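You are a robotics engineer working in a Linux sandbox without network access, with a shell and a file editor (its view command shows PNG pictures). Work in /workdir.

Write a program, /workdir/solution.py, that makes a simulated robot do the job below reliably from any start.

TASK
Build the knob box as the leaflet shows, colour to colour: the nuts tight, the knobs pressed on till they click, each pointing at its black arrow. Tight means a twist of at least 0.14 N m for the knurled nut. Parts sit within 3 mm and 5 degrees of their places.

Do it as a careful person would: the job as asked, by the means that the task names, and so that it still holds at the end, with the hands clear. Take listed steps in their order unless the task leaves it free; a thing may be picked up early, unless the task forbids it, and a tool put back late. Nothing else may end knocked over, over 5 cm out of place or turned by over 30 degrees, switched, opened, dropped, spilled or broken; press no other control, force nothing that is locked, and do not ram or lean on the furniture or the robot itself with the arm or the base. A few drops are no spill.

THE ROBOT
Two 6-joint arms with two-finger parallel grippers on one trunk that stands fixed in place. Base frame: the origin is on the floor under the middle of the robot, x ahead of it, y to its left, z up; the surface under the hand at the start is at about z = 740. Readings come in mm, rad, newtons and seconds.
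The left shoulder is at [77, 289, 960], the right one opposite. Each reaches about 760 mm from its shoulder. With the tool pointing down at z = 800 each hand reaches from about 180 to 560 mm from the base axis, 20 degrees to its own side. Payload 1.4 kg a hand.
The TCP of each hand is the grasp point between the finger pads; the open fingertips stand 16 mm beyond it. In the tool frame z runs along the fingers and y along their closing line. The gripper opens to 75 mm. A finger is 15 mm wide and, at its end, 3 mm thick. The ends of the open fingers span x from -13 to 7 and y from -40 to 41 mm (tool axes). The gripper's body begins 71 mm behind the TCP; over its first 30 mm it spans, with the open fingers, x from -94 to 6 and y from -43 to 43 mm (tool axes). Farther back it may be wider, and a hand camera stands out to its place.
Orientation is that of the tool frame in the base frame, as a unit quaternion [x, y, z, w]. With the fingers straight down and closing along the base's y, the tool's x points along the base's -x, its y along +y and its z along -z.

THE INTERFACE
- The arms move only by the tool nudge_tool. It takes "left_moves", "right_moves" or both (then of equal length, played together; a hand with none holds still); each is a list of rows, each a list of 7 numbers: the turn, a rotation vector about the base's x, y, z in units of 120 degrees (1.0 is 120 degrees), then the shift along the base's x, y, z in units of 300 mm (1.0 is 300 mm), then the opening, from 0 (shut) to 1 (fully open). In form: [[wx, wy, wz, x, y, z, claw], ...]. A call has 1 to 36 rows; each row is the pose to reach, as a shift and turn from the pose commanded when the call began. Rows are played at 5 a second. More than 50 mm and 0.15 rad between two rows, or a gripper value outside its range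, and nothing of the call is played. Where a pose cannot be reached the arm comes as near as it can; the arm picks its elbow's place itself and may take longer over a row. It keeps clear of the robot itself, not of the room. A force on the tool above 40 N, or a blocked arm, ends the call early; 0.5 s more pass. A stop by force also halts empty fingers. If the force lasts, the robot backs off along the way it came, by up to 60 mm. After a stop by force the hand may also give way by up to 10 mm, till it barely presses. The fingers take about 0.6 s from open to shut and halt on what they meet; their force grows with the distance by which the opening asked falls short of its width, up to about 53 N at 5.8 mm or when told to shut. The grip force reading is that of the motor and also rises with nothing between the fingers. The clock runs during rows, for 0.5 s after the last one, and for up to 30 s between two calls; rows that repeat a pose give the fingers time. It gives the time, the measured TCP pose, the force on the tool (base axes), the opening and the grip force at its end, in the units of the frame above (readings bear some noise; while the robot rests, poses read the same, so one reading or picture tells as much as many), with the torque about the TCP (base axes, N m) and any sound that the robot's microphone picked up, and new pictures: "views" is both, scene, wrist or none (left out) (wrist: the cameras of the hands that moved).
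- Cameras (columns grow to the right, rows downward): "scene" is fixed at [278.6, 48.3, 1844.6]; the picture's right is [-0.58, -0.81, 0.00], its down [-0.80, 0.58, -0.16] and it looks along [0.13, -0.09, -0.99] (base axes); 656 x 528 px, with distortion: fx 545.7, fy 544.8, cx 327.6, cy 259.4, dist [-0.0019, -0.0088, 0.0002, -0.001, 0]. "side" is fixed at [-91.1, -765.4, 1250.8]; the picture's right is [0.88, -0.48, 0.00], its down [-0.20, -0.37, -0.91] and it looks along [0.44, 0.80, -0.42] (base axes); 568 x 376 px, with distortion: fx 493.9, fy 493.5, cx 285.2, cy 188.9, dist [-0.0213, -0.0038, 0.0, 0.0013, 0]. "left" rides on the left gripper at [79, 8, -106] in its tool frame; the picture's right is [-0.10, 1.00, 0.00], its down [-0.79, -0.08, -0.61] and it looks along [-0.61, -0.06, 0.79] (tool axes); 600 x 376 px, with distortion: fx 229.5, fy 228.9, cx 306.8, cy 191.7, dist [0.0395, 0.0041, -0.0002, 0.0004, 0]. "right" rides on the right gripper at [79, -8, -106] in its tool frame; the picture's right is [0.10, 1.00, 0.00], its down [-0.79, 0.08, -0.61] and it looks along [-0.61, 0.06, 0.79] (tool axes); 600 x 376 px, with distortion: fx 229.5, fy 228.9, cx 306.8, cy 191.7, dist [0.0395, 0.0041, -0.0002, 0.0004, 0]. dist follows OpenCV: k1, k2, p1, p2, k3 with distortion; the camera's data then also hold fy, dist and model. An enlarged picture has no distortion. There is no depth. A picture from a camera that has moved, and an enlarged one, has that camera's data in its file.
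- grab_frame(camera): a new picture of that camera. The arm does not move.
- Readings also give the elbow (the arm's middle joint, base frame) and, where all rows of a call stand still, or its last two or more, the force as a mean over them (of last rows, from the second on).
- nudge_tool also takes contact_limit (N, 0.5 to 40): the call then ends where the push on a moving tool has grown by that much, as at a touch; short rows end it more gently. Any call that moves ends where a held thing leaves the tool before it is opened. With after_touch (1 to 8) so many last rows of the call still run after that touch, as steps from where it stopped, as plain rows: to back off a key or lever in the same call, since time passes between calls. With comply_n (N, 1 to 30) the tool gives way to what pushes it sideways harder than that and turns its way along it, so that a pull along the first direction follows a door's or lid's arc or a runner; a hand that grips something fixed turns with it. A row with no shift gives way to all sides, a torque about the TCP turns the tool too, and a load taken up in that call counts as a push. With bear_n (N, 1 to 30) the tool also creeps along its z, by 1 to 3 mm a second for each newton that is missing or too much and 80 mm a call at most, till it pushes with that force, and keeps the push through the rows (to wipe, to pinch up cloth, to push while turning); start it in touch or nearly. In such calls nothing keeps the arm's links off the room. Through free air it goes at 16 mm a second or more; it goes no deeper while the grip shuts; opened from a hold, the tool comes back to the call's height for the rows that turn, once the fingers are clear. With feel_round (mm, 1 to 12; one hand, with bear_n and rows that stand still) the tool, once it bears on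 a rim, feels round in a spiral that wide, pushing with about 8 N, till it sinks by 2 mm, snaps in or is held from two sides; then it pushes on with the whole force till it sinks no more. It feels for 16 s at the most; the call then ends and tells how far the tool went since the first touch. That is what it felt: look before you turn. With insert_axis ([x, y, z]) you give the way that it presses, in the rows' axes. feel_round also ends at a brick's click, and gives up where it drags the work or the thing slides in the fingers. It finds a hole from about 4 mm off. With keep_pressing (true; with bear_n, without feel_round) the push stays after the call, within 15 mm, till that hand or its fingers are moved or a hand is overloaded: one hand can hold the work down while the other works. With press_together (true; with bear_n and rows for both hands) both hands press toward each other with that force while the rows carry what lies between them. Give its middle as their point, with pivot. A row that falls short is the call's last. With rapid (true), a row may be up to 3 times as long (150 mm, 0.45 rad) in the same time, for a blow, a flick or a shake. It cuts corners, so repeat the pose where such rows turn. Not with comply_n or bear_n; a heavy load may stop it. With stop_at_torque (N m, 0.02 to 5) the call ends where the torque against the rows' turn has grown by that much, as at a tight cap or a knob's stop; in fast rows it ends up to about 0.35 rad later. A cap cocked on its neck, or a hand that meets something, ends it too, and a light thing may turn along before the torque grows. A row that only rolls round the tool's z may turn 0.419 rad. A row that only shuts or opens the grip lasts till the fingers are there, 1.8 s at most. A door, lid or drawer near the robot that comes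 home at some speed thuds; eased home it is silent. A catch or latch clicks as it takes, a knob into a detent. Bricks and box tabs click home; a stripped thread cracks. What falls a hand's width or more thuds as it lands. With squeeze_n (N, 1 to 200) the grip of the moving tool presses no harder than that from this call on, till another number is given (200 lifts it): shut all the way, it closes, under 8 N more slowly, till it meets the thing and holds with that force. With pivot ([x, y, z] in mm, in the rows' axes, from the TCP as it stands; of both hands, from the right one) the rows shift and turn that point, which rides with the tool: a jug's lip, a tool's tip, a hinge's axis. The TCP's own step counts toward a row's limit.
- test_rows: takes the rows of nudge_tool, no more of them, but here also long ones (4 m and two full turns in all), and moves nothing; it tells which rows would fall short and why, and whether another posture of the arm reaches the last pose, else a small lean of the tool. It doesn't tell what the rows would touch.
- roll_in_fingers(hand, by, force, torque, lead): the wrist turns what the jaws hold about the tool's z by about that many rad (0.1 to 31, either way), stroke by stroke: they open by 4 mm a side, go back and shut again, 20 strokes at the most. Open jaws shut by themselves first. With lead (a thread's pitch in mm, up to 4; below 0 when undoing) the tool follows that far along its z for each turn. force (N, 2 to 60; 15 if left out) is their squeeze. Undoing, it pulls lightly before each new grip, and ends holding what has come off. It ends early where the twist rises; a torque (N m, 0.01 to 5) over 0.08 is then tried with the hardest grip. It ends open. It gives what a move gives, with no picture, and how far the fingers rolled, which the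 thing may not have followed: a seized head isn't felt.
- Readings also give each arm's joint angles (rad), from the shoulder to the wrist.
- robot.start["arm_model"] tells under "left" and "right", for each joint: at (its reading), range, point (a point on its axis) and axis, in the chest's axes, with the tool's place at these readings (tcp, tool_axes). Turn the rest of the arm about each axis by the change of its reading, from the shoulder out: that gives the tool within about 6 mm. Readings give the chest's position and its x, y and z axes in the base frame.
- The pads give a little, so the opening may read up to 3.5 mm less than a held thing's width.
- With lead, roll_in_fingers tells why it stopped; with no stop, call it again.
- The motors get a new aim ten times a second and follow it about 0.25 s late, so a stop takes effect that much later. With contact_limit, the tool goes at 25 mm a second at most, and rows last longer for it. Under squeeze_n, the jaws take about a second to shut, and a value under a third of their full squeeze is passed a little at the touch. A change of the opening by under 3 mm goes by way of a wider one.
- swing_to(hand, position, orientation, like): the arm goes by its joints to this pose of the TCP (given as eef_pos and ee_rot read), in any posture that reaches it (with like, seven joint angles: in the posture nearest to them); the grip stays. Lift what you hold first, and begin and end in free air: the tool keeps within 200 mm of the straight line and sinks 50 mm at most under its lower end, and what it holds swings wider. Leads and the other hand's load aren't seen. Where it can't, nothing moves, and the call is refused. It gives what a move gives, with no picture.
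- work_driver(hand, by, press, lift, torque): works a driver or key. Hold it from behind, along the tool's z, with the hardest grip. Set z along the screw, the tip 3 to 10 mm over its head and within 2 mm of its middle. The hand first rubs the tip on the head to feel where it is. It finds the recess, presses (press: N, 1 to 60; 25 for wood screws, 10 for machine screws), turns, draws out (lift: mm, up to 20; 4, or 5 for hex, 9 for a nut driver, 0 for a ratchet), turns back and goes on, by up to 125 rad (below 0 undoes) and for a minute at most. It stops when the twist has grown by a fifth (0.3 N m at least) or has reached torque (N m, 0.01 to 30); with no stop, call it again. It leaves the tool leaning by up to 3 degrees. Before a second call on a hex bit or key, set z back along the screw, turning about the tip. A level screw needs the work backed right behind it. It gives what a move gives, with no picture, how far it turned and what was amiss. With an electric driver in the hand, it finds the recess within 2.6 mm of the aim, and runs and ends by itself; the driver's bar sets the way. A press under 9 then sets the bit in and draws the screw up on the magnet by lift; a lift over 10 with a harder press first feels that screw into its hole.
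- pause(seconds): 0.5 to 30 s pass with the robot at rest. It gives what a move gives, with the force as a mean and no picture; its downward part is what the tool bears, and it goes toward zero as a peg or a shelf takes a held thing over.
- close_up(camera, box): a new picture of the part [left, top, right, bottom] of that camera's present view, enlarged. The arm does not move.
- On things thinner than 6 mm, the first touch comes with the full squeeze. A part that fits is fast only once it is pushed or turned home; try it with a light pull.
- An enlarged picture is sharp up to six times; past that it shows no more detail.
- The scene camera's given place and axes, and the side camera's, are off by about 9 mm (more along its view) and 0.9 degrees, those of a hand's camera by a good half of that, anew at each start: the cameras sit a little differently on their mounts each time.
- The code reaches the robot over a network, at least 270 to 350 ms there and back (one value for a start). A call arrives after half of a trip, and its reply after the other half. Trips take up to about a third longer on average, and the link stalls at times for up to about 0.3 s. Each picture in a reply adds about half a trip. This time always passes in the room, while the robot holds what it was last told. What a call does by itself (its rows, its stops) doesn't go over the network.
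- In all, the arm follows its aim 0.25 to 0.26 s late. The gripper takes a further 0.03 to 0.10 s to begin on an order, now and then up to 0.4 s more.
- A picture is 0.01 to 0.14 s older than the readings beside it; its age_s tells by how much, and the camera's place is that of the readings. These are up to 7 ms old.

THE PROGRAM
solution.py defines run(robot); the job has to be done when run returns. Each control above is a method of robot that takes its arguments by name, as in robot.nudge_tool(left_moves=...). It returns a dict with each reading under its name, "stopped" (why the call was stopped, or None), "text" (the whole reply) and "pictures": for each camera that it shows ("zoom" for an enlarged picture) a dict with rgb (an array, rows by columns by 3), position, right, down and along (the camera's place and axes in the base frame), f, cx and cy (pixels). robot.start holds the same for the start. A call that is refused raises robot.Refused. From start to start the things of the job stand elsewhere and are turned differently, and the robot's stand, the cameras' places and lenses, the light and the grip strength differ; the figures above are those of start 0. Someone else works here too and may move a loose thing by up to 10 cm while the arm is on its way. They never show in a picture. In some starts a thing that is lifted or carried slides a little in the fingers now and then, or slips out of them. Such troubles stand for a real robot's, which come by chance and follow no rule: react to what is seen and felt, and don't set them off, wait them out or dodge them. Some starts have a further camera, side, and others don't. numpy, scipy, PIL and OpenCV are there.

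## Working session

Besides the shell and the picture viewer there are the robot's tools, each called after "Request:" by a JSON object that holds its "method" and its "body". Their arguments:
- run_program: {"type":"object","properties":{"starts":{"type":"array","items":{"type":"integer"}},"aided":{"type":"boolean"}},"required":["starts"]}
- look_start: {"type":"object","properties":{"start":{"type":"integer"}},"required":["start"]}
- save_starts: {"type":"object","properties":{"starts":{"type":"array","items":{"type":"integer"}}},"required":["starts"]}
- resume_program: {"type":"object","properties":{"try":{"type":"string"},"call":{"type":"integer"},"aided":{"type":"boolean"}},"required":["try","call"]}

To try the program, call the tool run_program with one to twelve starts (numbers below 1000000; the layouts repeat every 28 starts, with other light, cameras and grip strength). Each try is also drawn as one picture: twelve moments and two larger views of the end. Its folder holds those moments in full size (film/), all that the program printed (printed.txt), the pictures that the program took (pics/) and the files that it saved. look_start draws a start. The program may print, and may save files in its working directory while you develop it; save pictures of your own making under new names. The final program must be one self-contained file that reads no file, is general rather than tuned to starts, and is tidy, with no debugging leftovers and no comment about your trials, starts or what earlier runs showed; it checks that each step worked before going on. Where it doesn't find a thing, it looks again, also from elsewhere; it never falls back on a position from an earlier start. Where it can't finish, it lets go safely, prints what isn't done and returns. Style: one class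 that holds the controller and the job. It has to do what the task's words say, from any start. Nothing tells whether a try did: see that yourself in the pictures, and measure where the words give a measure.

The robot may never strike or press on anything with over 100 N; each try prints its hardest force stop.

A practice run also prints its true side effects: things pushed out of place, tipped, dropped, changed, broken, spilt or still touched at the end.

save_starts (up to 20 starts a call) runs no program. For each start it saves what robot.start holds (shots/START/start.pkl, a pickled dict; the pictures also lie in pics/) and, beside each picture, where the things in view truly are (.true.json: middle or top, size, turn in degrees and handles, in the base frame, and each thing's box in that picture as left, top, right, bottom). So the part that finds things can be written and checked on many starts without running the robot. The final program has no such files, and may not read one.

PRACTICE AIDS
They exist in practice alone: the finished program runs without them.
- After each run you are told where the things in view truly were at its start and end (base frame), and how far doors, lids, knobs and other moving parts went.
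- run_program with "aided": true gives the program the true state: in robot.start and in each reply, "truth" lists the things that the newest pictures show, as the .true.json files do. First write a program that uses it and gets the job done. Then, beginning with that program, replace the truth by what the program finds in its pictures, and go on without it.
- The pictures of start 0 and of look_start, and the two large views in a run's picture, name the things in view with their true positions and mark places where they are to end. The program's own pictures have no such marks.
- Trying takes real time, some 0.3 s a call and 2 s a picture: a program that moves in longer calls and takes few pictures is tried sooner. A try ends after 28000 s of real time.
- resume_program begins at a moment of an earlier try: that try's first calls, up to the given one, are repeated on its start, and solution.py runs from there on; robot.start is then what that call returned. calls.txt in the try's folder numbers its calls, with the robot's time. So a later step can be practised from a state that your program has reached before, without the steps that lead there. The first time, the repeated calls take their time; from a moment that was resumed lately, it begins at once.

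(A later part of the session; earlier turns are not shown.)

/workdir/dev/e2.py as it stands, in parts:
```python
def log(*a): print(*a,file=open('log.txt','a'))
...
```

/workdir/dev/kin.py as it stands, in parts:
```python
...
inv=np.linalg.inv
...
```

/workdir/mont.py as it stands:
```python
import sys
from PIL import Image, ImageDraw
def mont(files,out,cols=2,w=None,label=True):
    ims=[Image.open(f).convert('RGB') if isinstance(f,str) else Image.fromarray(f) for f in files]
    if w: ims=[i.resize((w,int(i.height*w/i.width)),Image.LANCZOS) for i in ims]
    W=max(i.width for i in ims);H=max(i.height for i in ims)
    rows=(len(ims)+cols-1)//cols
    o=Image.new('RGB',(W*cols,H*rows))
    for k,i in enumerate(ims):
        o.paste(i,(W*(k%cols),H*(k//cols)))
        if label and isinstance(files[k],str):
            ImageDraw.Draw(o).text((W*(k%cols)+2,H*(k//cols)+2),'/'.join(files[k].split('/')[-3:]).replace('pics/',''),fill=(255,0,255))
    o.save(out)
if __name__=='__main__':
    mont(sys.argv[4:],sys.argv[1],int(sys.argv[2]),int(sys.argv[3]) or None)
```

View /workdir/tmp/a.png

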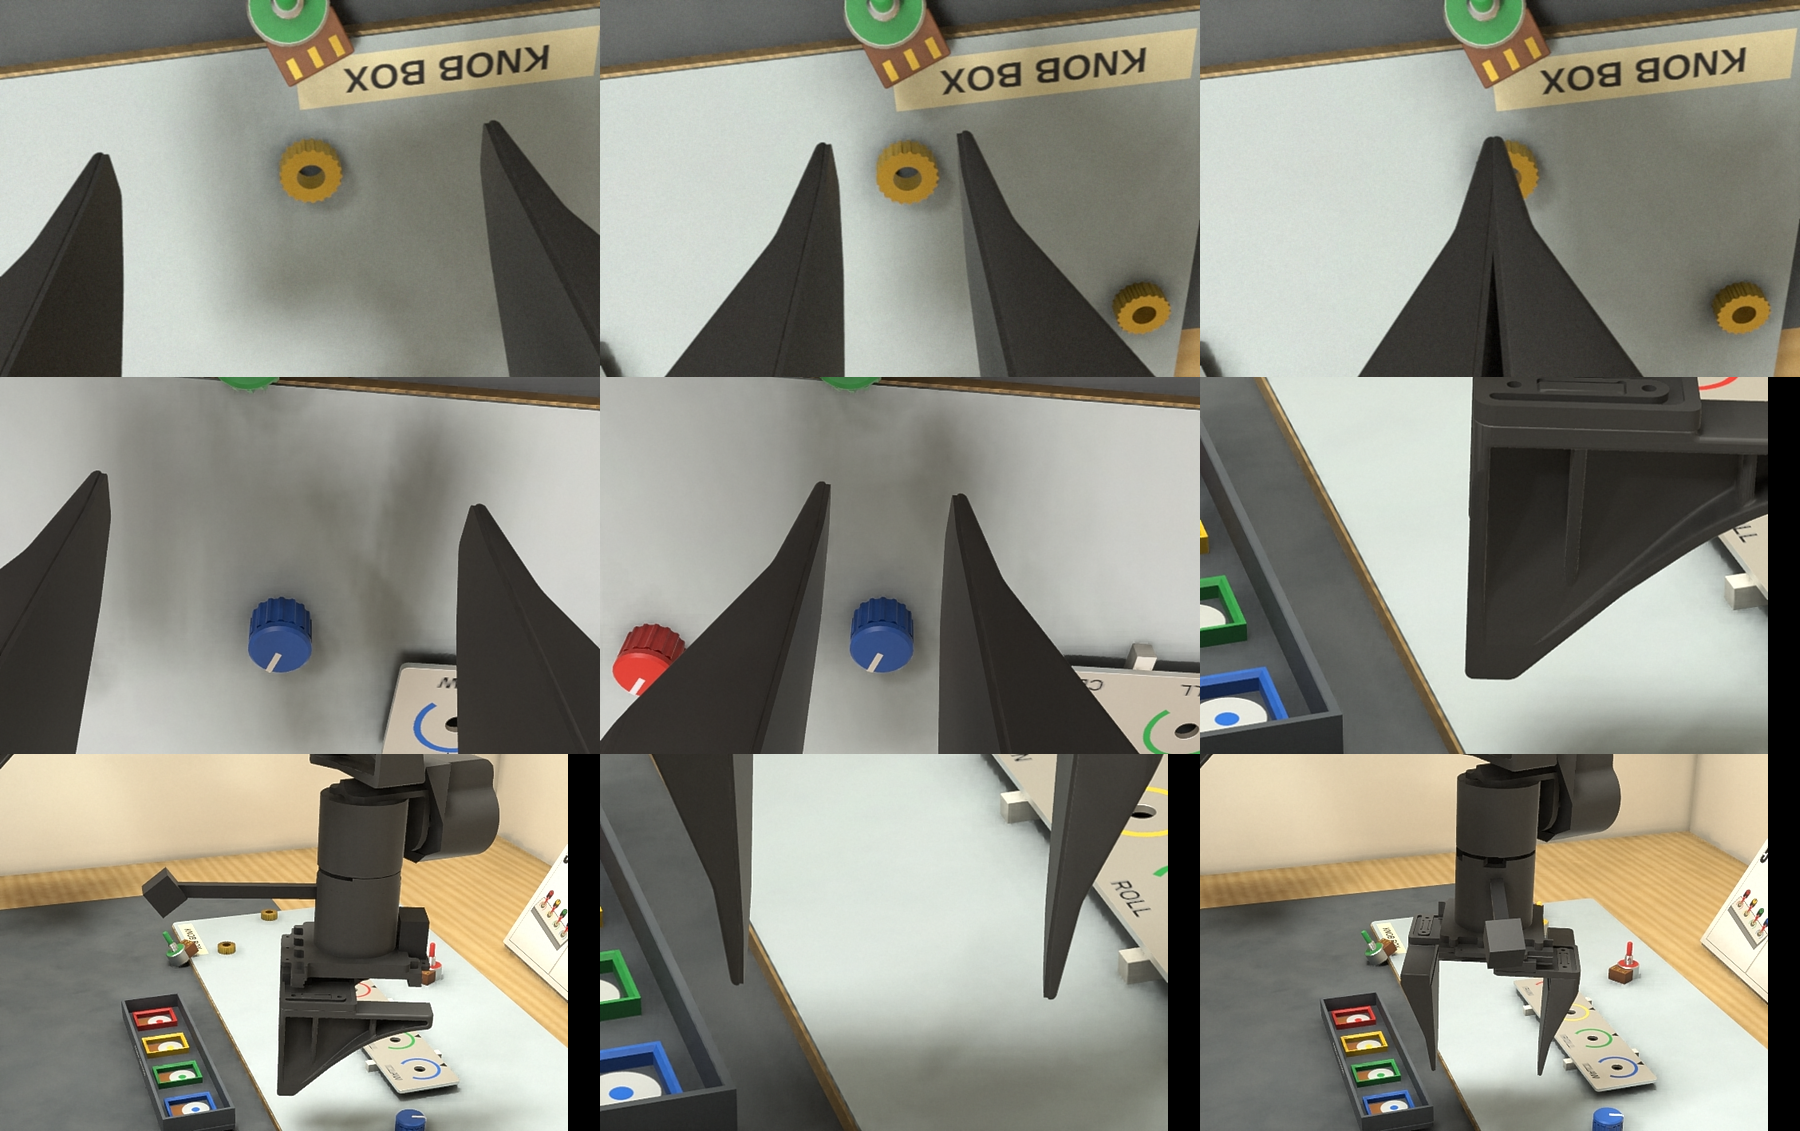

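```bash
cd /workdir; mkdir -p src; cat > src/a_geom.py <<'E'
"""Builds the knob box: case, potentiometers, panel, nuts and knobs.

Lengths are in mm, angles in rad. A pose is a 4 x 4 matrix. Every part is
found by fitting its shape to enlarged pictures, and every step is checked
the same way before the next one begins.
"""
from itertools import product
from types import SimpleNamespace as Record

import cv2
import numpy as np
from numpy.linalg import inv, norm
from scipy.spatial.transform import Rotation

# ---------------------------------------------------------------- geometry

X, Y, Z = np.eye(3)
DEG = np.pi / 180
DOWN = np.diag([-1.0, 1.0, -1.0])


def unit(v):
    return v / np.maximum(norm(v, axis=-1, keepdims=True), 1e-9)


def rot(vector):
    return Rotation.from_rotvec(vector).as_matrix()


def rotvec(matrix):
    return Rotation.from_matrix(matrix).as_rotvec()


def wrap(angle):
    return (angle + np.pi) % (2 * np.pi) - np.pi


def pose(rotation=np.eye(3), position=(0, 0, 0)):
    result = np.eye(4)
    result[:3, :3], result[:3, 3] = rotation, position
    return result


def shift(x, y, z):
    return pose(position=(x, y, z))


def turn(vector):
    return pose(rot(vector))


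def apply(frame, points):
    return np.asarray(points, float) @ frame[:3, :3].T + frame[:3, 3]


def moved(frame, step):
    """The pose shifted by step[:3] and turned about itself by step[3:]."""
    return pose(rot(step[3:]) @ frame[:3, :3], frame[:3, 3] + step[:3])


def gap(goal, frame):
    """The step that moves frame to goal."""
    return np.r_[goal[:3, 3] - frame[:3, 3],
                 rotvec(goal[:3, :3] @ frame[:3, :3].T)]


def swing(a, b):
    """The least rotation that takes direction a to direction b."""
    axis = np.cross(a, b)
    angle = np.arctan2(norm(axis), a @ b)
    return rot(unit(axis if norm(axis) > 1e-6 else np.cross(a, a[::-1] + Y))
               * angle)


def tilt_of(frame):
    return np.arccos(np.clip(frame[2, 2], -1, 1))


def yaw_of(frame):
    level = swing(frame[:3, 2], Z) @ frame[:3, 0]
    return np.arctan2(level[1], level[0])
E
cat > dev/shapes0.py <<'E'
COLOURS = ('red', 'yellow', 'green', 'blue')
SEATS = {c: np.array([-84.0 + 56 * i, 3.0]) for i, c in enumerate(COLOURS)}
def arc(x, y, z, radius, count, start=0.0, end=2 * np.pi):
    a = start + (end - start) * (np.arange(count) + 0.5) / count
    return np.c_[x + radius * np.cos(a), y + radius * np.sin(a), z + 0 * a, -np.sin(a), np.cos(a), 0 * a]
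def lines(corners, counts):
    corners = np.array(corners, float)
    return np.vstack([np.c_[a + np.outer((np.arange(n) + 0.5) / n, b - a), np.tile(unit(b - a), (n, 1))]
                      for a, b, n in zip(corners, corners[1:], counts)])
def frame_edges(x0, x1, y0, y1, z, nx, ny):
    return lines([(x0, y0, z), (x1, y0, z), (x1, y1, z), (x0, y1, z), (x0, y0, z)], [nx, ny, nx, ny])
def block(x0, x1, y0, y1, z0, z1, paint=None):
    return Record(low=(x0, y0, z0), high=(x1, y1, z1), radius=0.0, bore=0.0, paint=paint)
def drum(radius, z0, z1, paint=None, bore=0.0):
    return Record(low=(-radius, -radius, z0), high=(radius, radius, z1), radius=radius, bore=bore, paint=paint)
def walls(x0, x1, y0, y1, z0, z1, thick, paint=None):
    return [block(x0, x1, y0, y0 + thick, z0, z1, paint), block(x0, x1, y1 - thick, y1, z0, z1, paint),
            block(x0, x0 + thick, y0, y1, z0, z1, paint), block(x1 - thick, x1, y0, y1, z0, z1, paint)]
def shape(edges, solids, flanks=()):
    s = Record(edges=np.vstack(edges), flanks=flanks, paints=[s.paint for s in solids])
    for key in ('low', 'high', 'radius', 'bore'):
        setattr(s, key, np.array([getattr(x, key) for x in solids], float))
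    s.middle = (s.low.min(0) + s.high.max(0)) / 2
    s.reach = norm(s.high.max(0) - s.middle)
    return s
def case_shape(zf=9., zp=17., ox=15.2, oy0=-21.2, oy1=18.2, ch=1.4, ins=2.8, zi=15., rd=11.6, rdot=3.5, wall=2.5, yc=3., W=30.,L=114.):
    edges = [frame_edges(-L, L, -W, W, 23, 50, 12), frame_edges(-L+wall, L-wall, -W+wall, W-wall, 23, 50, 12)]
    solids = walls(-114, 114, -30, 30, 0, 23, wall) + [block(-114,114,-30,30,0,zf)]
    for colour, (x, y) in SEATS.items():
        edges += [frame_edges(x - ox + d, x + ox - d, oy0 + d, oy1 - d, z, 9, 12) for d, z in ((0, zp), (ch, zp), (ins, zi))]
        edges += [arc(x, yc, zf, rd, 48), arc(x, yc, zf, rdot, 20)]
        solids += walls(x - ox, x + ox, oy0, oy1, zf, zp, 2, colour)
    return shape(edges, solids)
def panel_shape(L=113., W=29., r0=15.5, r1=18.5, rh=5.25, ay0=22., ay1=28.5, aw=3.5, yc=3.):
    edges = [frame_edges(-L, L, -W, W, z, 40, 10) for z in (0, 3)]
    for x, y in SEATS.values():
        edges += [arc(x, yc, 3, r, 36, -42 * DEG, 222 * DEG) for r in (r0, r1)]
        edges += [arc(x, yc, 3, rh, 20), lines([(x - aw, ay1, 3), (x, ay0, 3), (x + aw, ay1, 3)], [4, 4])]
    return shape(edges, [block(-L, L, -W, W, 0, 3)])
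def pot_shape(R=12., h=14., hc=13., rd=11., rb=4.2, zb=24.5, rs=3., zs=38.5, rt=2., H=40., bx=11., by=-21., bz=12., px=7., pw=1.3, py0=-20., py1=-14., zs0=25., colour='c'):
    edges = [arc(0, 0, 0, R, 40), arc(0, 0, hc, R, 40), arc(0, 0, h, rd, 64), arc(0, 0, h, rb, 20), arc(0, 0, zs0, rs, 16),
             arc(0, 0, zs, rs, 12), arc(0, 0, H, rt, 12)]
    edges += [lines([(-bx, -6, z), (-bx, by, z), (bx, by, z), (bx, -6, z)], [10, 14, 10]) for z in (0, bz)]
    edges += [lines([(x, by, 0), (x, by, bz)], [6]) for x in (-bx, bx)]
    edges += [frame_edges(x - pw, x + pw, py0, py1, bz + .3, 1, 3) for x in (-px, 0, px)]
    solids = [drum(R, 0, hc), drum(rd, hc-1, h, colour), drum(rb, h, zb), drum(rs, zb, zs + .5, colour), block(-bx, bx, by, -5, 0, bz, 'brown')]
    return shape(edges, solids, [(R, 1, hc - 1, 8), (rb, h + 1, zb - 1, 7), (rs, zs0 + 1, zs - .5, 14)])
def knob_shape(rt=10.8, R=11.8, zc=16.8, H=18., rf=11.7, pw=1.1, p0=1., p1=10.5, rbot=11.5, colour='c'):
    edges = [arc(0, 0, H, rt, 56), arc(0, 0, zc, R, 56), arc(0, 0, 0, rbot, 56),
             lines([(-pw, p1, H+.1), (-pw, p0, H+.1), (pw, p0, H+.1), (pw, p1, H+.1)], [14, 3, 14])]
    return shape(edges, [drum(min(rbot,R), 0, zc, colour), drum(rt, zc-1, H, colour)], [(rf, 1, zc - .5, 14)])
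def nut_shape(R=10., rh=4.5, H=8., rf=10.3):
    edges = [arc(0, 0, z, r, 48) for z in (0, H) for r in (R, rh)]
    return shape(edges, [drum(R, 0, H, 'brass', rh)], [(rf, .5, H - .5, 8)])
E
cat > src/c_fit.py <<'E'


# ------------------------------------------------------------ shape fitting

def view_of(picture, camera):
    """A picture as the fitting needs it; camera is its pose."""
    logs = np.log(picture['rgb'].astype(np.float32) + 16)
    shade = logs.mean(axis=2, keepdims=True)
    return Record(rgb=picture['rgb'], camera=camera, f=picture['f'],
                  centre=np.array([picture['cx'], picture['cy']]),
                  size=np.array(logs.shape[1::-1]), hidden=None,
                  tones=1.6 * logs - 0.6 * shade, slopes={}, paints={})


def project(view, points):
    local = apply(inv(view.camera), points)
    depth = np.maximum(local[..., 2:], 1)
    return local[..., :2] / depth * view.f + view.centre


def rays(view, pixels):
    flat = (np.asarray(pixels, float) - view.centre) / view.f
    return unit(flat @ view.camera[:3, :2].T + view.camera[:3, 2])


def at_height(view, pixels, z):
    """The points of that height which the pixels show."""
    eye, way = view.camera[:3, 3], rays(view, pixels)
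    return eye + way * (z - eye[2]) / np.minimum(way[..., 2:], -1e-3)


def sample(image, pixels):
    grid = pixels.astype(np.float32).reshape(len(pixels), -1, 2)
    found = cv2.remap(image, grid, None, cv2.INTER_LINEAR)
    return found.reshape(pixels.shape[:-1] + image.shape[2:])


def first_hits(form, eye, points):
    """Per ray from eye (0) to a point (1), where it enters each solid."""
    way = points - eye
    way = np.where(np.abs(way) < 1e-9, 1e-9, way)
    enter, leave = -np.inf, np.inf
    for k in range(3):
        a = (form.low[:, k] + 0.12 - eye[k]) / way[:, k:k + 1]
        b = (form.high[:, k] - 0.12 - eye[k]) / way[:, k:k + 1]
        enter = np.maximum(enter, np.minimum(a, b))
        leave = np.minimum(leave, np.maximum(a, b))
    hit = enter < leave
    if form.radius.any():
        speed = (way[:, :2] ** 2).sum(axis=1, keepdims=True)
        nearest = -(way[:, :2] @ eye[:2])[:, None] / speed
        miss = eye[:2] @ eye[:2] - nearest ** 2 * speed
        radius = np.where(form.radius > 0, form.radius - 0.12, 1e4)
        half = np.sqrt(np.maximum(radius ** 2 - miss, 0) / speed)
        enter = np.maximum(enter, nearest - half)
        leave = np.minimum(leave, nearest + half)
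        bore = np.where(form.bore > 0, form.bore + 0.12, 0)
        half = np.sqrt(np.maximum(bore ** 2 - miss, 0) / speed)
        enter = np.where(np.abs(enter - nearest) < half, nearest + half, enter)
        hit = enter < leave
    return np.where(hit & (leave > 0), enter, np.inf)


def in_sight(view, points, covers):
    """Which points lie in the picture, behind no finger and no cover."""
    pixels = project(view, points)
    seen = ((pixels > 3) & (pixels < view.size - 4)).all(axis=1)
    if view.hidden is not None:
        seen &= sample(view.hidden, pixels) == 0
    for form, frame in covers:
        back = inv(frame)
        hits = first_hits(form, apply(back, view.camera[:3, 3]),
                          apply(back, points[seen]))
        seen[seen] = hits.min(axis=1) >= 1
    return seen


def edges_from(form, eye):
    """The form's edges and the flanks of its drums as seen from eye."""
    edges = [form.edges]
    for radius, z0, z1, count in form.flanks:
        spread = np.arccos(radius / max(norm(eye[:2]), radius))
        for side in (-spread, spread):
            a = np.arctan2(eye[1], eye[0]) + side
            flank = np.tile([radius * np.cos(a), radius * np.sin(a),
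                             0, 0, 0, 1], (count, 1))
            flank[:, 2] = np.linspace(z0, z1, count)
            edges.append(flank)
    return np.vstack(edges)


def slopes_of(view, blur):
    """The structure tensor of the picture, in units of a clear edge."""
    if blur not in view.slopes:
        tones = cv2.GaussianBlur(view.tones, (0, 0), blur)
        dx = cv2.Sobel(tones, -1, 1, 0, scale=1 / 8)
        dy = cv2.Sobel(tones, -1, 0, 1, scale=1 / 8)
        total = np.ones((1, 3))
        tensor = cv2.merge([cv2.transform(a * b, total)
                            for a, b in ((dx, dx), (dx, dy), (dy, dy))])
        grain = np.median(tensor[::5, ::5, 0] + tensor[::5, ::5, 2])
        view.slopes[blur] = tensor / np.float32(
            6 * grain + 0.003 / (1 + blur ** 2))
    return view.slopes[blur]


def edge_candidates(view, pixels, normals, reach):
    """Offsets and strengths of the picture's edges along each normal."""
    step = max(reach / 12, 0.75)
    offsets = np.arange(-reach - step, reach + 1.5 * step, step)
    tensor = sample(slopes_of(view, step),
                    pixels[:, None] + offsets[:, None] * normals[:, None])
    nx, ny = normals[:, :1], normals[:, 1:]
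    across = (tensor[..., 0] * nx * nx + 2 * tensor[..., 1] * nx * ny
              + tensor[..., 2] * ny * ny)
    along = tensor[..., 0] + tensor[..., 2] - across
    level = np.sqrt(np.maximum(across - 2 * along, 0))
    before, here, after = level[:, :-2], level[:, 1:-1], level[:, 2:]
    peak = (here > before) & (here >= after)
    fine = 0.5 * (after - before) / np.maximum(2 * here - before - after, 1e-6)
    strength = here ** 2 / (1 + here ** 2) * (here > 0.5) * peak
    strength *= np.sqrt(here / (here.max(axis=1, keepdims=True) + 1e-6))
    return offsets[1:-1] + step * fine * peak, strength


def match_edges(view, form, frame, reach, covers):
    """The visible edge points: their Jacobian and their candidates."""
    eye = view.camera[:3, 3]
    edges = edges_from(form, apply(inv(frame), eye))
    points = apply(frame, edges[:, :3])
    seen = in_sight(view, points, [(form, frame), *covers])
    if seen.sum() < 12:
        return None
    points = points[seen]
    planes = np.cross(points - eye, edges[seen, 3:] @ frame[:3, :3].T)
    normals = planes @ view.camera[:3, :2]
    length = norm(normals, axis=1, keepdims=True) + 1e-9
    depth = (points - eye) @ view.camera[:3, 2:3]
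    pull = planes / length * view.f / depth
    offsets, strength = edge_candidates(view, project(view, points),
                                        normals / length, reach)
    return Record(jacobian=np.c_[pull, np.cross(points - frame[:3, 3], pull)],
                  offsets=offsets, strength=strength, seen=seen)


def fit(views, form, guess, reaches=(16, 8, 8, 4, 3), covers=(),
        slack=(20, 0.5)):
    """Fits a form's pose to the edges in the views.

    slack tells how far from the guess the pose may lie (mm, rad). The score
    is the share of the visible edges that the pictures bear out.
    """
    frame = guess
    prior = np.diag(np.repeat(slack, 6 // len(slack)) ** -2.0)
    result = Record(pose=guess, score=0.0, count=0, weight=prior)
    for reach in reaches:
        matches = [match_edges(v, form, frame, reach, covers) for v in views]
        matches = [m for m in matches if m]
        if not matches:
            return Record(pose=guess, score=0.0, count=0, weight=prior)
        jacobian = np.vstack([m.jacobian for m in matches])
        offsets = np.vstack([m.offsets for m in matches])
        strength = np.vstack([m.strength for m in matches])
        step, home = np.zeros(6), gap(guess, frame)
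        for sigma in reach * np.array([0.6, 0.5, 0.4, 0.33, 0.3, 0.3]):
            miss = offsets - (jacobian @ step)[:, None]
            votes = strength * np.exp(-0.5 * (miss / sigma) ** 2)
            shares = votes / (votes.sum(axis=1, keepdims=True) + 0.15)
            shares /= (2 * sigma) ** 2
            weight = jacobian.T * shares.sum(axis=1) @ jacobian + prior
            step = np.linalg.solve(
                weight, jacobian.T @ (shares * offsets).sum(axis=1)
                + prior @ home)
        frame = moved(frame, step)
        close = np.sqrt(strength) * np.exp(-0.5 * (miss / 1.3) ** 2)
        result = Record(pose=frame, score=close.max(axis=1).mean(),
                        count=len(miss), weight=weight)
    return result
E
cat > dev/dbg.py <<'E'
import pickle,sys,time,glob
sys.path.insert(0,'/workdir')
from mont import mont
np.set_printoptions(precision=2,suppress=True,linewidth=170)
def cam_of(p):
    R=np.array([p['right'],p['down'],p['along']]).T
    return pose(Rotation.from_matrix(R).as_matrix(),p['position'])
def draw(view,items,covers=(),S=1,crop=None):
    im=cv2.resize(view.rgb,None,fx=S,fy=S,interpolation=cv2.INTER_CUBIC).copy()
    for k,(form,T) in enumerate(items):
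        e=edges_from(form,apply(inv(T),view.camera[:3,3]));P=apply(T,e[:,:3])
        s=in_sight(view,P,[(form,T),*covers])
        for u in (project(view,P[s])+.5)*S-.5:
            cv2.circle(im,(int(u[0]*8),int(u[1]*8)),6,[(255,0,255),(0,255,255),(255,255,255)][k%3],-1,cv2.LINE_AA,3)
    if crop:
        form,T=items[0];c=apply(T,form.middle);u=project(view,c)*S
        r=int(form.reach*1.1*view.f/norm(c-view.camera[:3,3])*S)
        im=cv2.resize(cv2.getRectSubPix(im,(2*r,2*r),(float(u[0]),float(u[1]))),(crop,crop),interpolation=cv2.INTER_AREA)
    return im
def tune(builder,obs,names,its=5):
    import inspect
    P={k:v.default for k,v in inspect.signature(builder).parameters.items() if k in names}
    for it in range(its):
        form=builder(**P);forms=[builder(**{**P,k:P[k]+.01}) for k in P]
        H=np.eye(len(P))*3;g=np.zeros(len(P));sc=[]
        for o in obs:
            v=o[0];r=fit([v],form,o[1],(4,3));o[1]=T=r.pose;sc.append(r.score)
            reach=6 if it<its-3 else 3
            m=match_edges(v,form,T,reach,());eye=apply(inv(T),v.camera[:3,3]);e0=edges_from(form,eye)
            Jp=np.array([(((edges_from(f,eye)-e0)[m.seen,:3]@T[:3,:3].T)*m.jacobian[:,:3]).sum(1)/.01 for f in forms]).T
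            votes=m.strength*np.exp(-.5*(m.offsets/(reach*.4))**2);sh=votes/(votes.sum(1,keepdims=True)+.15)
            w=sh.sum(1);y=(sh*m.offsets).sum(1);Jx=m.jacobian
            A=inv(Jx.T*w@Jx+1e-3*np.eye(6));B=Jp.T*w@Jx
            H+=Jp.T*w@Jp-B@A@B.T;g+=Jp.T@y-B@A@(Jx.T@y)
        d=np.linalg.solve(H,g)
        for k,x in zip(P,d): P[k]+=x
    print({k:round(float(x),2) for k,x in P.items()},'\n sd',np.sqrt(np.diag(inv(H))),'\n score',np.array(sc))
    return builder(**P)
E
cat > tmp/t1.py <<'E'
for f in('src/a_geom.py','dev/shapes0.py','src/c_fit.py','dev/dbg.py'): exec(open(f).read())
form=case_shape();obs=[];ims=[]
rng=np.random.default_rng(0)
for s in(3,13):
    D=pickle.load(open(f'runs/006_start{s}/data.pkl','rb'))
    E={'left':np.eye(4),'right':np.eye(4)}
    for i,(t,h,T,q,qc,z) in enumerate(D['w']):
        C=pose(rot(Z*t['yaw']*DEG),[*t['centre'][:2],740]);v=view_of(z,cam_of(z))
        t0=time.time();best=None
        for k in range(25):
            r=fit([v],form,moved(E[h]@C,rng.normal(0,1,6)*[5,5,3,.03,.03,.03]*(k>0)),(32,16,16,8,8,4,3))
            if best is None or r.score>best.score: best=r
            if best.score>.5: break
        E[h]=best.pose@inv(C)
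        if i%6==0: print(s,h,k,round(best.score,2),best.count,gap(best.pose,C)/[1,1,1,DEG,DEG,DEG],round(time.time()-t0,2))
        v.slopes={k:x for k,x in v.slopes.items() if k==.75};v.tones=None
        obs.append([v,best.pose,(s,h,T,q,qc,C)])
form=tune(case_shape,obs,'zf zp ox oy0 oy1 ch ins zi rd rdot wall yc W L'.split(),9)
pickle.dump([(o[0].camera,o[1],fit([o[0]],form,o[1],(3,)),o[2]) for o in obs],open('tmp/caseobs.pkl','wb'))
mont([draw(o[0],[(form,o[1])],S=1.5) for o in obs[::22]],'tmp/a.png',2)
E
time python3 tmp/t1.py
```

```text
3 left 24 0.35 1003 [-13.51   0.26   5.07  -8.57  10.62  -0.61] 0.46
3 left 0 0.87 142 [-74.39 -41.53   8.55 -48.9  103.95 -35.45] 0.02
3 left 24 0.34 48 [-25.37 -40.35   1.88 -17.02  83.38 -62.16] 0.16
3 left 24 0.48 62 [ 13.48 -48.69  15.46 -33.89  50.85 -38.51] 0.16
3 right 0 0.8 769 [ 7.01  5.9   1.17  0.48 -1.12  1.11] 0.03
3 right 0 0.77 960 [ 3.7   8.85  1.75 -0.03 -2.29  1.36] 0.03
3 right 0 0.73 956 [ 1.18 -0.11 -0.08  0.27 -5.66  1.36] 0.03
3 right 0 0.79 992 [ 2.3   6.76 -0.14  0.09 -0.86  1.84] 0.03
13 left 0 0.78 939 [ 4.95  0.28 -0.38  2.49 -0.7  -3.3 ] 0.04
13 left 0 0.74 660 [ 6.58  1.76 -1.88  2.49 -0.34 -2.7 ] 0.02
13 left 0 0.72 975 [ 1.21  5.05 -6.75  2.81  0.84 -3.03] 0.03
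13 left 0 0.71 986 [ 5.87  2.83 -6.59  2.77 -0.24 -2.41] 0.03
13 right 0 0.99 248 [ 15.97  -3.64 -26.77  -6.97  78.79  -6.23] 0.02
13 right 0 0.98 50 [  0.75  -3.94 -17.41  -5.91 106.95  -1.99] 0.02
13 right 0 0.54 46 [ -8.05   7.71 -11.87  -1.15 109.42   9.81] 0.02
13 right 0 0.99 44 [ -5.21   7.6  -10.96  -4.39 110.33   5.11] 0.02Traceback (most recent call last):
  File "/workdir/tmp/t1.py", line 18, in <module>
    form=tune(case_shape,obs,'zf zp ox oy0 oy1 ch ins zi rd rdot wall yc W L'.split(),9)
  File "<string>", line 30, in tune
AttributeError: 'NoneType' object has no attribute 'seen'

real	0m6.886s
user	0m6.645s
sys	0m0.368s
```

View /workdir/tmp/a.png

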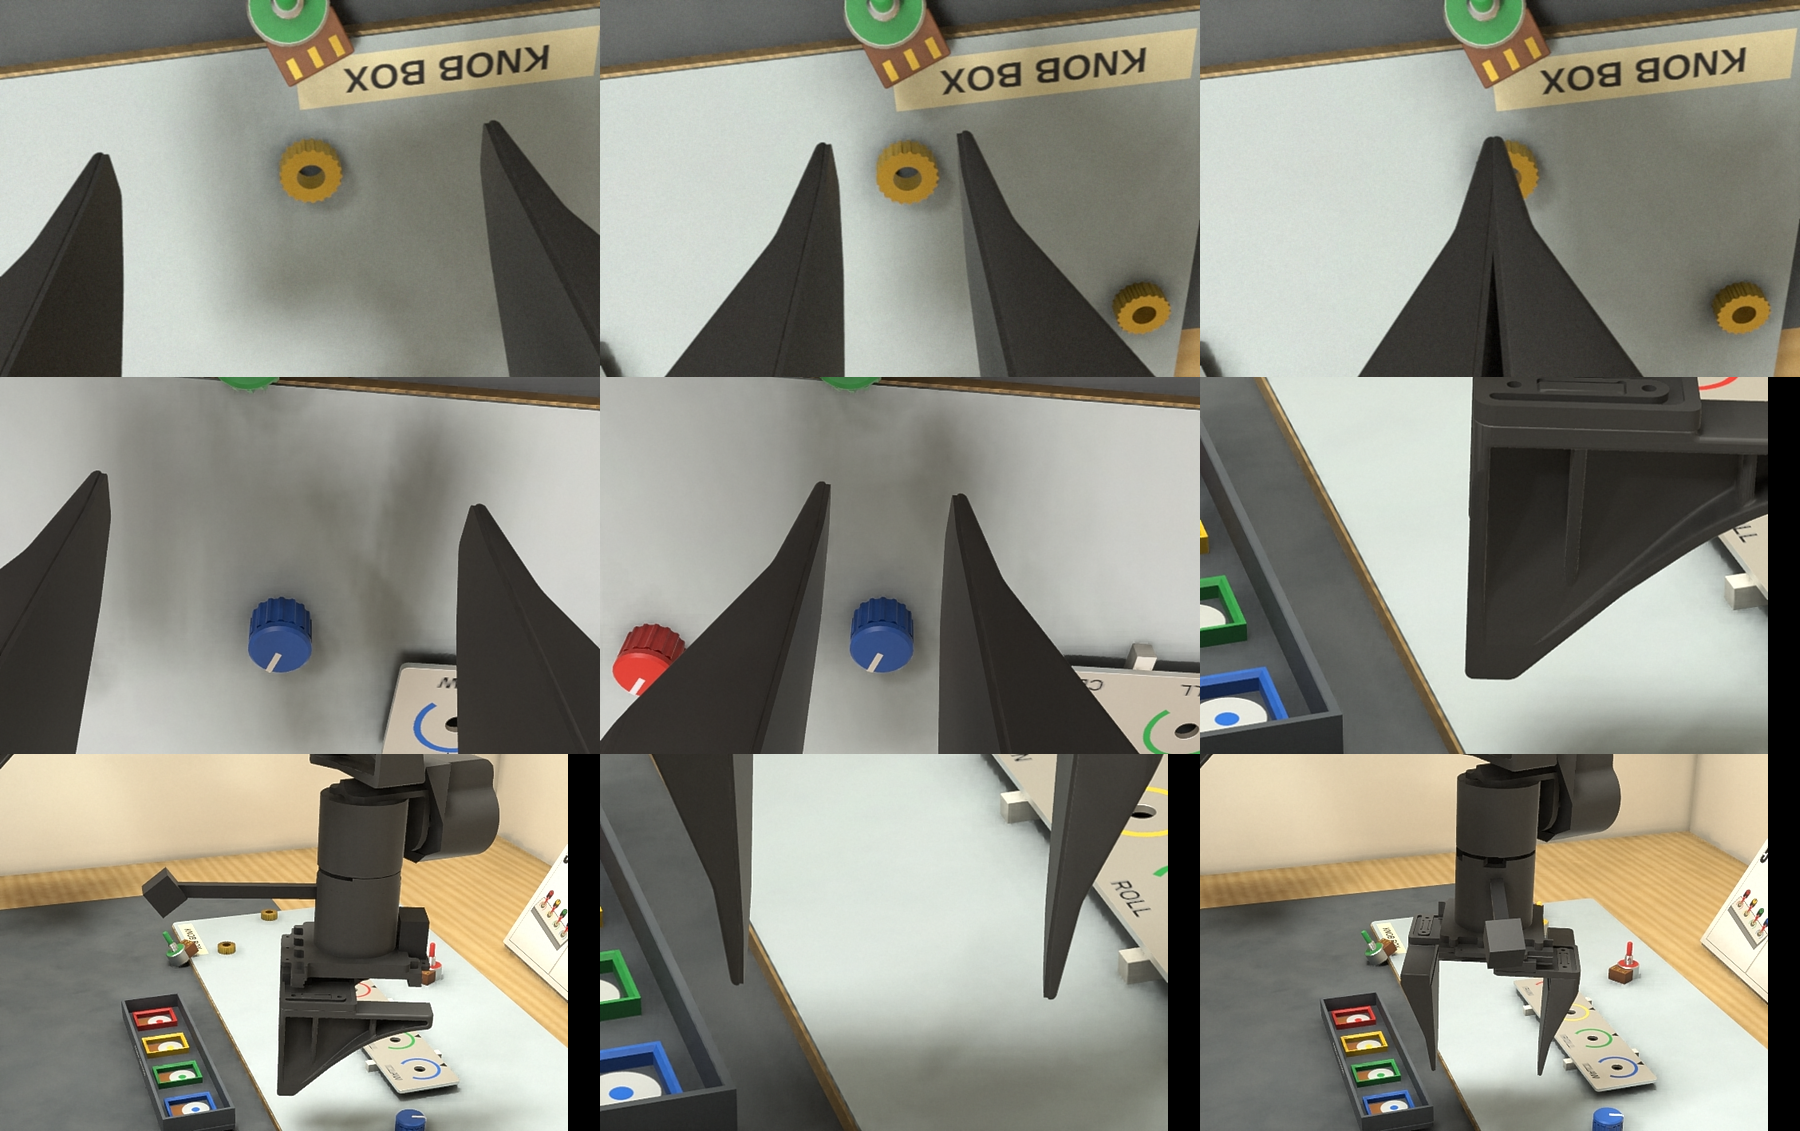

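```bash
cd /workdir; cat > src/d_find.py <<'E'


# ------------------------------------------------------------ shape finding

# Per paint: its hue, how far the hue may stray (degrees), least saturation.
PAINTS = {'red': (0, 15, 0.35), 'yellow': (48, 15, 0.4),
          'green': (135, 40, 0.25), 'blue': (220, 20, 0.35),
          'brown': (21, 11, 0.35), 'brass': (44, 15, 0.5)}


def paint_map(view, paint):
    """How much each pixel looks like that paint, from 0 to 1."""
    if not view.paints:
        rgb = cv2.GaussianBlur(view.rgb.astype(np.float32) + 3, (0, 0), 1)
        some = rgb[::6, ::6].reshape(-1, 3)
        vivid = 1 - some.min(axis=1) / some.max(axis=1)
        cast = np.median(unit(some[vivid <= np.quantile(vivid, 0.4)]), axis=0)
        view.paints[None] = cv2.split(cv2.cvtColor(rgb / cast,
                                                   cv2.COLOR_RGB2HSV))
    if paint not in view.paints:
        hue, saturation, _ = view.paints[None]
        middle, stray, least = PAINTS[paint]
        off = np.abs(hue - middle)
        off = np.minimum(off, 360 - off)
        view.paints[paint] = (np.clip((stray - off) / 6 + 0.5, 0, 1)
                              * np.clip((saturation - least) * 6 + 0.5, 0, 1))
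    return view.paints[paint]


def coarse_maps(view, scale, names):
    """Shrunken maps: the edges by their doubled angle, then the paints."""
    key = (scale, *names)
    if key not in view.slopes:
        xx, xy, yy = cv2.split(slopes_of(view, max(0.75, scale / 3)))
        maps = [(xx - yy) / (xx + yy + 2), 2 * xy / (xx + yy + 2)]
        maps += [paint_map(view, name) for name in names]
        width, height = view.size // scale
        view.slopes[key] = [
            cv2.resize(m[:height * scale, :width * scale], (width, height),
                       interpolation=cv2.INTER_AREA) for m in maps]
    return view.slopes[key]


def slide(view, form, frame, search, covers=()):
    """How well the form matches when slid across the picture by search mm.

    Gives the map of the match and, for each of its cells, the pixel at
    which the form's middle then lies; None if the form is out of sight.
    """
    eye, back = view.camera[:3, 3], inv(frame)
    middle = apply(frame, form.middle)
    per_mm = view.f / max((middle - eye) @ view.camera[:3, 2], 90)
    scale = max(1, round(per_mm * (0.7 if form.reach < 50 else 1.3)))
    edges = edges_from(form, apply(back, eye))
    points = apply(frame, edges[:, :3])
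    shown = first_hits(form, apply(back, eye), edges[:, :3]).min(axis=1) >= 1
    spots = (project(view, points) + 0.5) / scale
    room, span = view.size // scale, int(search * per_mm / scale)
    shown &= ((spots > -span) & (spots < room + span)).all(axis=1)
    if shown.sum() < 12:
        return None
    ways = unit(project(view, apply(frame, edges[:, :3] + edges[:, 3:] / 10))
                - project(view, points))[shown]
    low = spots[shown].min(axis=0).astype(int) - 4
    width, height = spots[shown].max(axis=0).astype(int) + 5 - low
    cells = (spots[shown] - low).astype(int)
    kernels = []
    for value in (ways[:, 1] ** 2 - ways[:, 0] ** 2,
                  -2 * ways[:, 0] * ways[:, 1]):
        kernel = np.zeros((height, width), np.float32)
        np.add.at(kernel, (cells[:, 1], cells[:, 0]), value / len(cells))
        kernels.append(cv2.GaussianBlur(kernel, (0, 0), 0.7))
    grid = np.mgrid[:height, :width][::-1].reshape(2, -1).T
    far = eye + 3000 * rays(view, (grid + low + 0.5) * scale - 0.5)
    hits = first_hits(form, apply(back, eye), apply(back, far))
    paints = np.where(np.isfinite(hits.min(axis=1)),
                      np.array(form.paints, str)[hits.argmin(axis=1)], '')
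    free = np.ones(len(grid), bool)
    for cover, place in covers:
        free &= first_hits(cover, apply(inv(place), eye), apply(
            inv(place), far)).min(axis=1) >= hits.min(axis=1)
    names = sorted({p for p in form.paints if p})
    free = free.reshape(height, width)
    masks = [(paints == name).reshape(height, width) & free for name in names]
    area = sum(mask.sum() for mask in masks) + 1
    for mask in masks:
        halo = (cv2.dilate(mask.astype(np.uint8), np.ones((7, 7))) > mask) & free
        kernel = mask - halo * mask.sum() / (halo.sum() + 1)
        kernels.append((0.6 * kernel / area).astype(np.float32))
    start = np.maximum(low - span, np.minimum(low, [-width // 2, -height // 2]))
    end = np.minimum(low + span, np.maximum(low, room - [width // 2, height // 2]))
    cut = np.float32([[1, 0, -start[0]], [0, 1, -start[1]]])
    size = tuple(int(n) for n in end - start + [width, height])
    match = sum(cv2.matchTemplate(cv2.warpAffine(m, cut, size), k, cv2.TM_CCORR)
                for m, k in zip(coarse_maps(view, scale, names), kernels))
    steps = np.dstack(np.mgrid[:match.shape[0], :match.shape[1]][::-1])
    return match, project(view, middle) + (steps + start - low) * scale


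def slid_to(view, form, frame, pixel):
    """The pose shifted across the view so that its middle shows there."""
    eye, middle = view.camera[:3, 3], apply(frame, form.middle)
    goal = eye + rays(view, pixel) * norm(middle - eye)
    return shift(*(goal - middle)) @ frame


def find(view, form, guesses, search, covers=(), slack=(12, 0.2), tries=3):
    """The best fit of a form near one of the guessed poses."""
    starts = []
    for guess in guesses:
        slid = slide(view, form, guess, search, covers)
        if slid:
            best = np.unravel_index(slid[0].argmax(), slid[0].shape)
            starts.append((slid[0][best],
                           slid_to(view, form, guess, slid[1][best])))
    best = Record(pose=guesses[0], score=0.0, match=0.0, count=0)
    for _, start in sorted(starts, key=lambda s: -s[0])[:tries]:
        per_mm = view.f / norm(apply(start, form.middle) - view.camera[:3, 3])
        for widest in (3.2 * per_mm, 1.5 * per_mm):
            reaches = [r for r in (24, 16, 12, 9, 6, 6) if r <= widest]
            found = fit([view], form, start, reaches + [4, 4, 3], covers, slack)
            slid = slide(view, form, found.pose, 0, covers)
            found.match = float(slid[0].max()) if slid else 0.0
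            strayed = norm(gap(found.pose, start)[3:]) > 0.6
            if not strayed and (found.score + found.match
                                > best.score + best.match):
                best = found
    return best
E
cat > tmp/t1.py <<'E'
for f in('src/a_geom.py','dev/shapes0.py','src/c_fit.py','src/d_find.py','dev/dbg.py'): exec(open(f).read())
form=case_shape();obs=[];ims=[]
for s in(3,13):
    D=pickle.load(open(f'runs/006_start{s}/data.pkl','rb'))
    for i,(t,h,T,q,qc,z) in enumerate(D['w']):
        C=pose(rot(Z*t['yaw']*DEG),[*t['centre'][:2],740]);v=view_of(z,cam_of(z))
        t0=time.time()
        best=find(v,form,[C]+[moved(C,np.r_[0,0,0,a*s_*.07]) for a in(X,Y,Z) for s_ in(1,-1)],25,tries=2)
        if i%11==0 or best.score<.6: print(s,h,round(best.score,2),round(best.match,2),best.count,gap(best.pose,C)/[1,1,1,DEG,DEG,DEG],round(time.time()-t0,2))
        v.slopes={k:x for k,x in v.slopes.items() if k==.75};v.tones=None;v.paints={}
        if best.score>.6: obs.append([v,best.pose,(s,h,T,q,qc,C)])
form=tune(case_shape,obs,'zf zp ox oy0 oy1 ch ins zi rd rdot wall yc W L'.split(),9)
pickle.dump([(o[0].camera,o[1],fit([o[0]],form,o[1],(3,)),o[2]) for o in obs],open('tmp/caseobs.pkl','wb'))
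mont([draw(o[0],[(form,o[1])],S=1.5) for o in obs[::44]],'tmp/a.png',2)
E
time python3 tmp/t1.py
```

```text
3 left 0.66 0.94 974 [ -9.59 -25.21  14.22  -1.53  -0.25   0.1 ] 0.28
3 left 0.6 0.83 924 [  7.24 -18.    17.76  -1.2   -1.94   2.26] 0.15
3 left 0.47 0.73 1012 [ 10.56 -18.66   7.71   0.31  -3.87   3.12] 0.32
3 left 0.47 0.55 696 [ -1.76 -22.01   8.72   2.8   -1.64   0.83] 0.13
3 left 0.55 0.83 819 [  2.71 -26.81   6.65  -1.11  -3.58   0.8 ] 0.15
3 left 0.56 0.85 956 [  0.22 -22.57  14.29  -3.82  -0.76   1.  ] 0.23
3 left 0.54 0.8 892 [  8.38 -18.13   8.98  -0.65  -3.12   2.58] 0.31
3 left 0.69 1.01 988 [ -9.68 -24.77  14.76  -4.06  -0.68   0.53] 0.3
3 left 0.46 0.5 928 [ -7.4  -18.41  18.56   0.44   2.31  -0.08] 0.19
3 left 0.58 0.86 1010 [  6.2  -23.31  11.46  -2.52  -2.35   1.92] 0.23
3 left 0.47 0.67 775 [ -9.87 -24.79   6.8   -1.61   5.62   4.25] 0.25
3 left 0.46 0.76 976 [  7.71 -18.24   5.19  -0.63  -2.57   3.19] 0.3
3 left 0.52 0.74 974 [  9.56 -21.43  11.71  -1.37  -3.71   3.25] 0.28
3 right 0.61 1.05 675 [ 5.1   7.78  5.92 -2.65 -3.7   2.  ] 0.15
3 right 0.74 1.09 949 [-0.18  0.2  -1.44  0.34 -1.08  1.3 ] 0.28
13 left 0.79 1.14 939 [ 4.95  0.29 -0.39  2.49 -0.69 -3.3 ] 0.3
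13 left 0.6 0.96 900 [ 3.46  0.68 -4.66  3.09  0.67 -2.98] 0.21
13 right 0.58 0.76 996 [ 4.23  5.29  9.69  4.42  0.3  -3.64] 0.26
13 right 0.58 0.98 692 [-4.11  2.08  4.79 -0.07  0.07 -2.21] 0.15
13 right 0.52 0.84 767 [-5.85  0.5  -0.21 -0.7   1.22 -6.14] 0.35
13 right 0.72 1.12 730 [-4.52 15.65  3.33  0.38 -0.28 -4.45] 0.32
13 right 0.6 0.94 912 [-1.3  11.14  4.44  0.4   0.77 -5.47] 0.37
{'zf': 10.07, 'zp': 15.9, 'ox': 15.33, 'oy0': -21.62, 'oy1': 18.01, 'ch': 0.0, 'ins': 1.87, 'zi': 11.86, 'rd': 11.66, 'rdot': 3.29, 'wall': 0.04, 'yc': 2.83, 'W': 27.77, 'L': 111.67} 
 sd [0.03 0.03 0.01 0.01 0.01 0.01 0.58 0.58 0.01 0.01 0.01 0.01 0.01 0.02] 
 score [0.87 0.86 0.85 0.87 0.88 0.71 0.88 0.84 0.89 0.89 0.91 0.86 0.91 0.89 0.92 0.91 0.88 0.91 0.93 0.9  0.91 0.91 0.82 0.88 0.93 0.91 0.91 0.9  0.93 0.87 0.84 0.86 0.93
 0.88 0.87 0.89 0.91 0.89 0.82 0.89 0.89 0.83 0.89 0.9  0.9  0.85 0.87 0.86 0.91 0.82 0.82 0.86 0.88 0.91 0.91 0.83 0.92 0.91 0.91 0.9  0.86 0.9  0.88 0.83 0.91 0.9
 0.86 0.89 0.75 0.91 0.85 0.88]
real	0m29.090s
user	0m26.484s
sys	0m2.787s
```

```bash
cd /workdir; sed -i 's/reach=6 if it<its-3 else 3/reach=3/; s/(reach\*.4)/(.8)/' dev/dbg.py; sed -i "s/'zf zp ox oy0 oy1 ch ins zi rd rdot wall yc W L'.split(),9/'zf zp ox oy0 oy1 ins zi rd rdot yc'.split(),14/; s/zf=9., zp=17./zf=9., zp=17./" tmp/t1.py;  sed -i 's/zf=9., zp=17./zf=9.5, zp=16./; s/zi=15./zi=14./' dev/shapes0.py; python3 tmp/t1.py | tail -22
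```

```text
3 left 0.47 0.71 1016 [ 10.84 -18.61   7.94   0.01  -4.41   3.13] 0.37
3 left 0.5 0.62 703 [ -1.6  -22.51   9.8    1.71  -2.43   0.81] 0.14
3 left 0.54 0.82 823 [  2.74 -26.78   6.49  -1.17  -3.44   0.8 ] 0.17
3 left 0.6 0.87 960 [ -0.14 -22.59  15.07  -4.1   -0.66   0.92] 0.28
3 left 0.54 0.76 903 [  7.77 -18.27   8.47   0.61  -1.65   2.93] 0.36
3 left 0.71 1.02 992 [ -9.59 -24.76  15.08  -4.14  -0.92   0.53] 0.34
3 left 0.46 0.46 940 [ -6.88 -17.77  19.23   1.15   0.83  -0.08] 0.22
3 left 0.59 0.88 1016 [  6.1  -23.41  11.93  -2.74  -2.62   1.84] 0.25
3 left 0.48 0.69 771 [ -9.47 -24.74   7.23  -1.     1.49   3.97] 0.28
3 left 0.47 0.76 978 [  6.44 -19.18   7.55  -1.52  -1.64   2.85] 0.29
3 left 0.47 0.65 977 [ 12.06 -20.54   7.41   1.58  -2.9    4.82] 0.29
3 right 0.8 1.13 698 [ 3.95  9.38  3.89  0.23 -2.35  1.17] 0.16
3 right 0.75 1.09 955 [-0.36  0.18 -1.18  0.35 -0.55  1.3 ] 0.3
13 left 0.81 1.16 941 [ 5.06  0.29  0.    2.57 -1.08 -3.32] 0.3
13 left 0.63 0.98 912 [ 3.24  0.64 -4.11  3.12  0.41 -2.96] 0.23
13 right 0.59 0.77 1000 [ 4.34  5.32  9.86  4.43 -0.05 -3.65] 0.26
13 right 0.73 1.13 731 [-4.73 15.68  3.5   0.33  0.1  -4.37] 0.3
{'zf': 8.79, 'zp': 15.15, 'ox': 15.34, 'oy0': -21.48, 'oy1': 18.49, 'ins': 3.16, 'zi': 13.0, 'rd': 11.69, 'rdot': 3.31, 'yc': 3.04} 
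 sd [0.02 0.02 0.01 0.01 0.01 0.01 0.02 0.01 0.01 0.01] 
 score [0.81 0.76 0.83 0.78 0.81 0.79 0.73 0.8  0.73 0.81 0.8  0.79 0.83 0.85 0.83 0.85 0.87 0.85 0.82 0.84 0.82 0.85 0.86 0.76 0.84 0.85 0.84 0.81 0.84 0.84 0.84 0.77 0.81
 0.84 0.82 0.74 0.82 0.85 0.79 0.68 0.81 0.82 0.74 0.77 0.87 0.64 0.79 0.79 0.77 0.77 0.83 0.69 0.73 0.79 0.83 0.84 0.83 0.78 0.88 0.8  0.84 0.86 0.8  0.86 0.78 0.84
 0.85 0.82 0.84 0.85 0.84 0.76 0.8  0.7  0.83 0.81 0.78]
```

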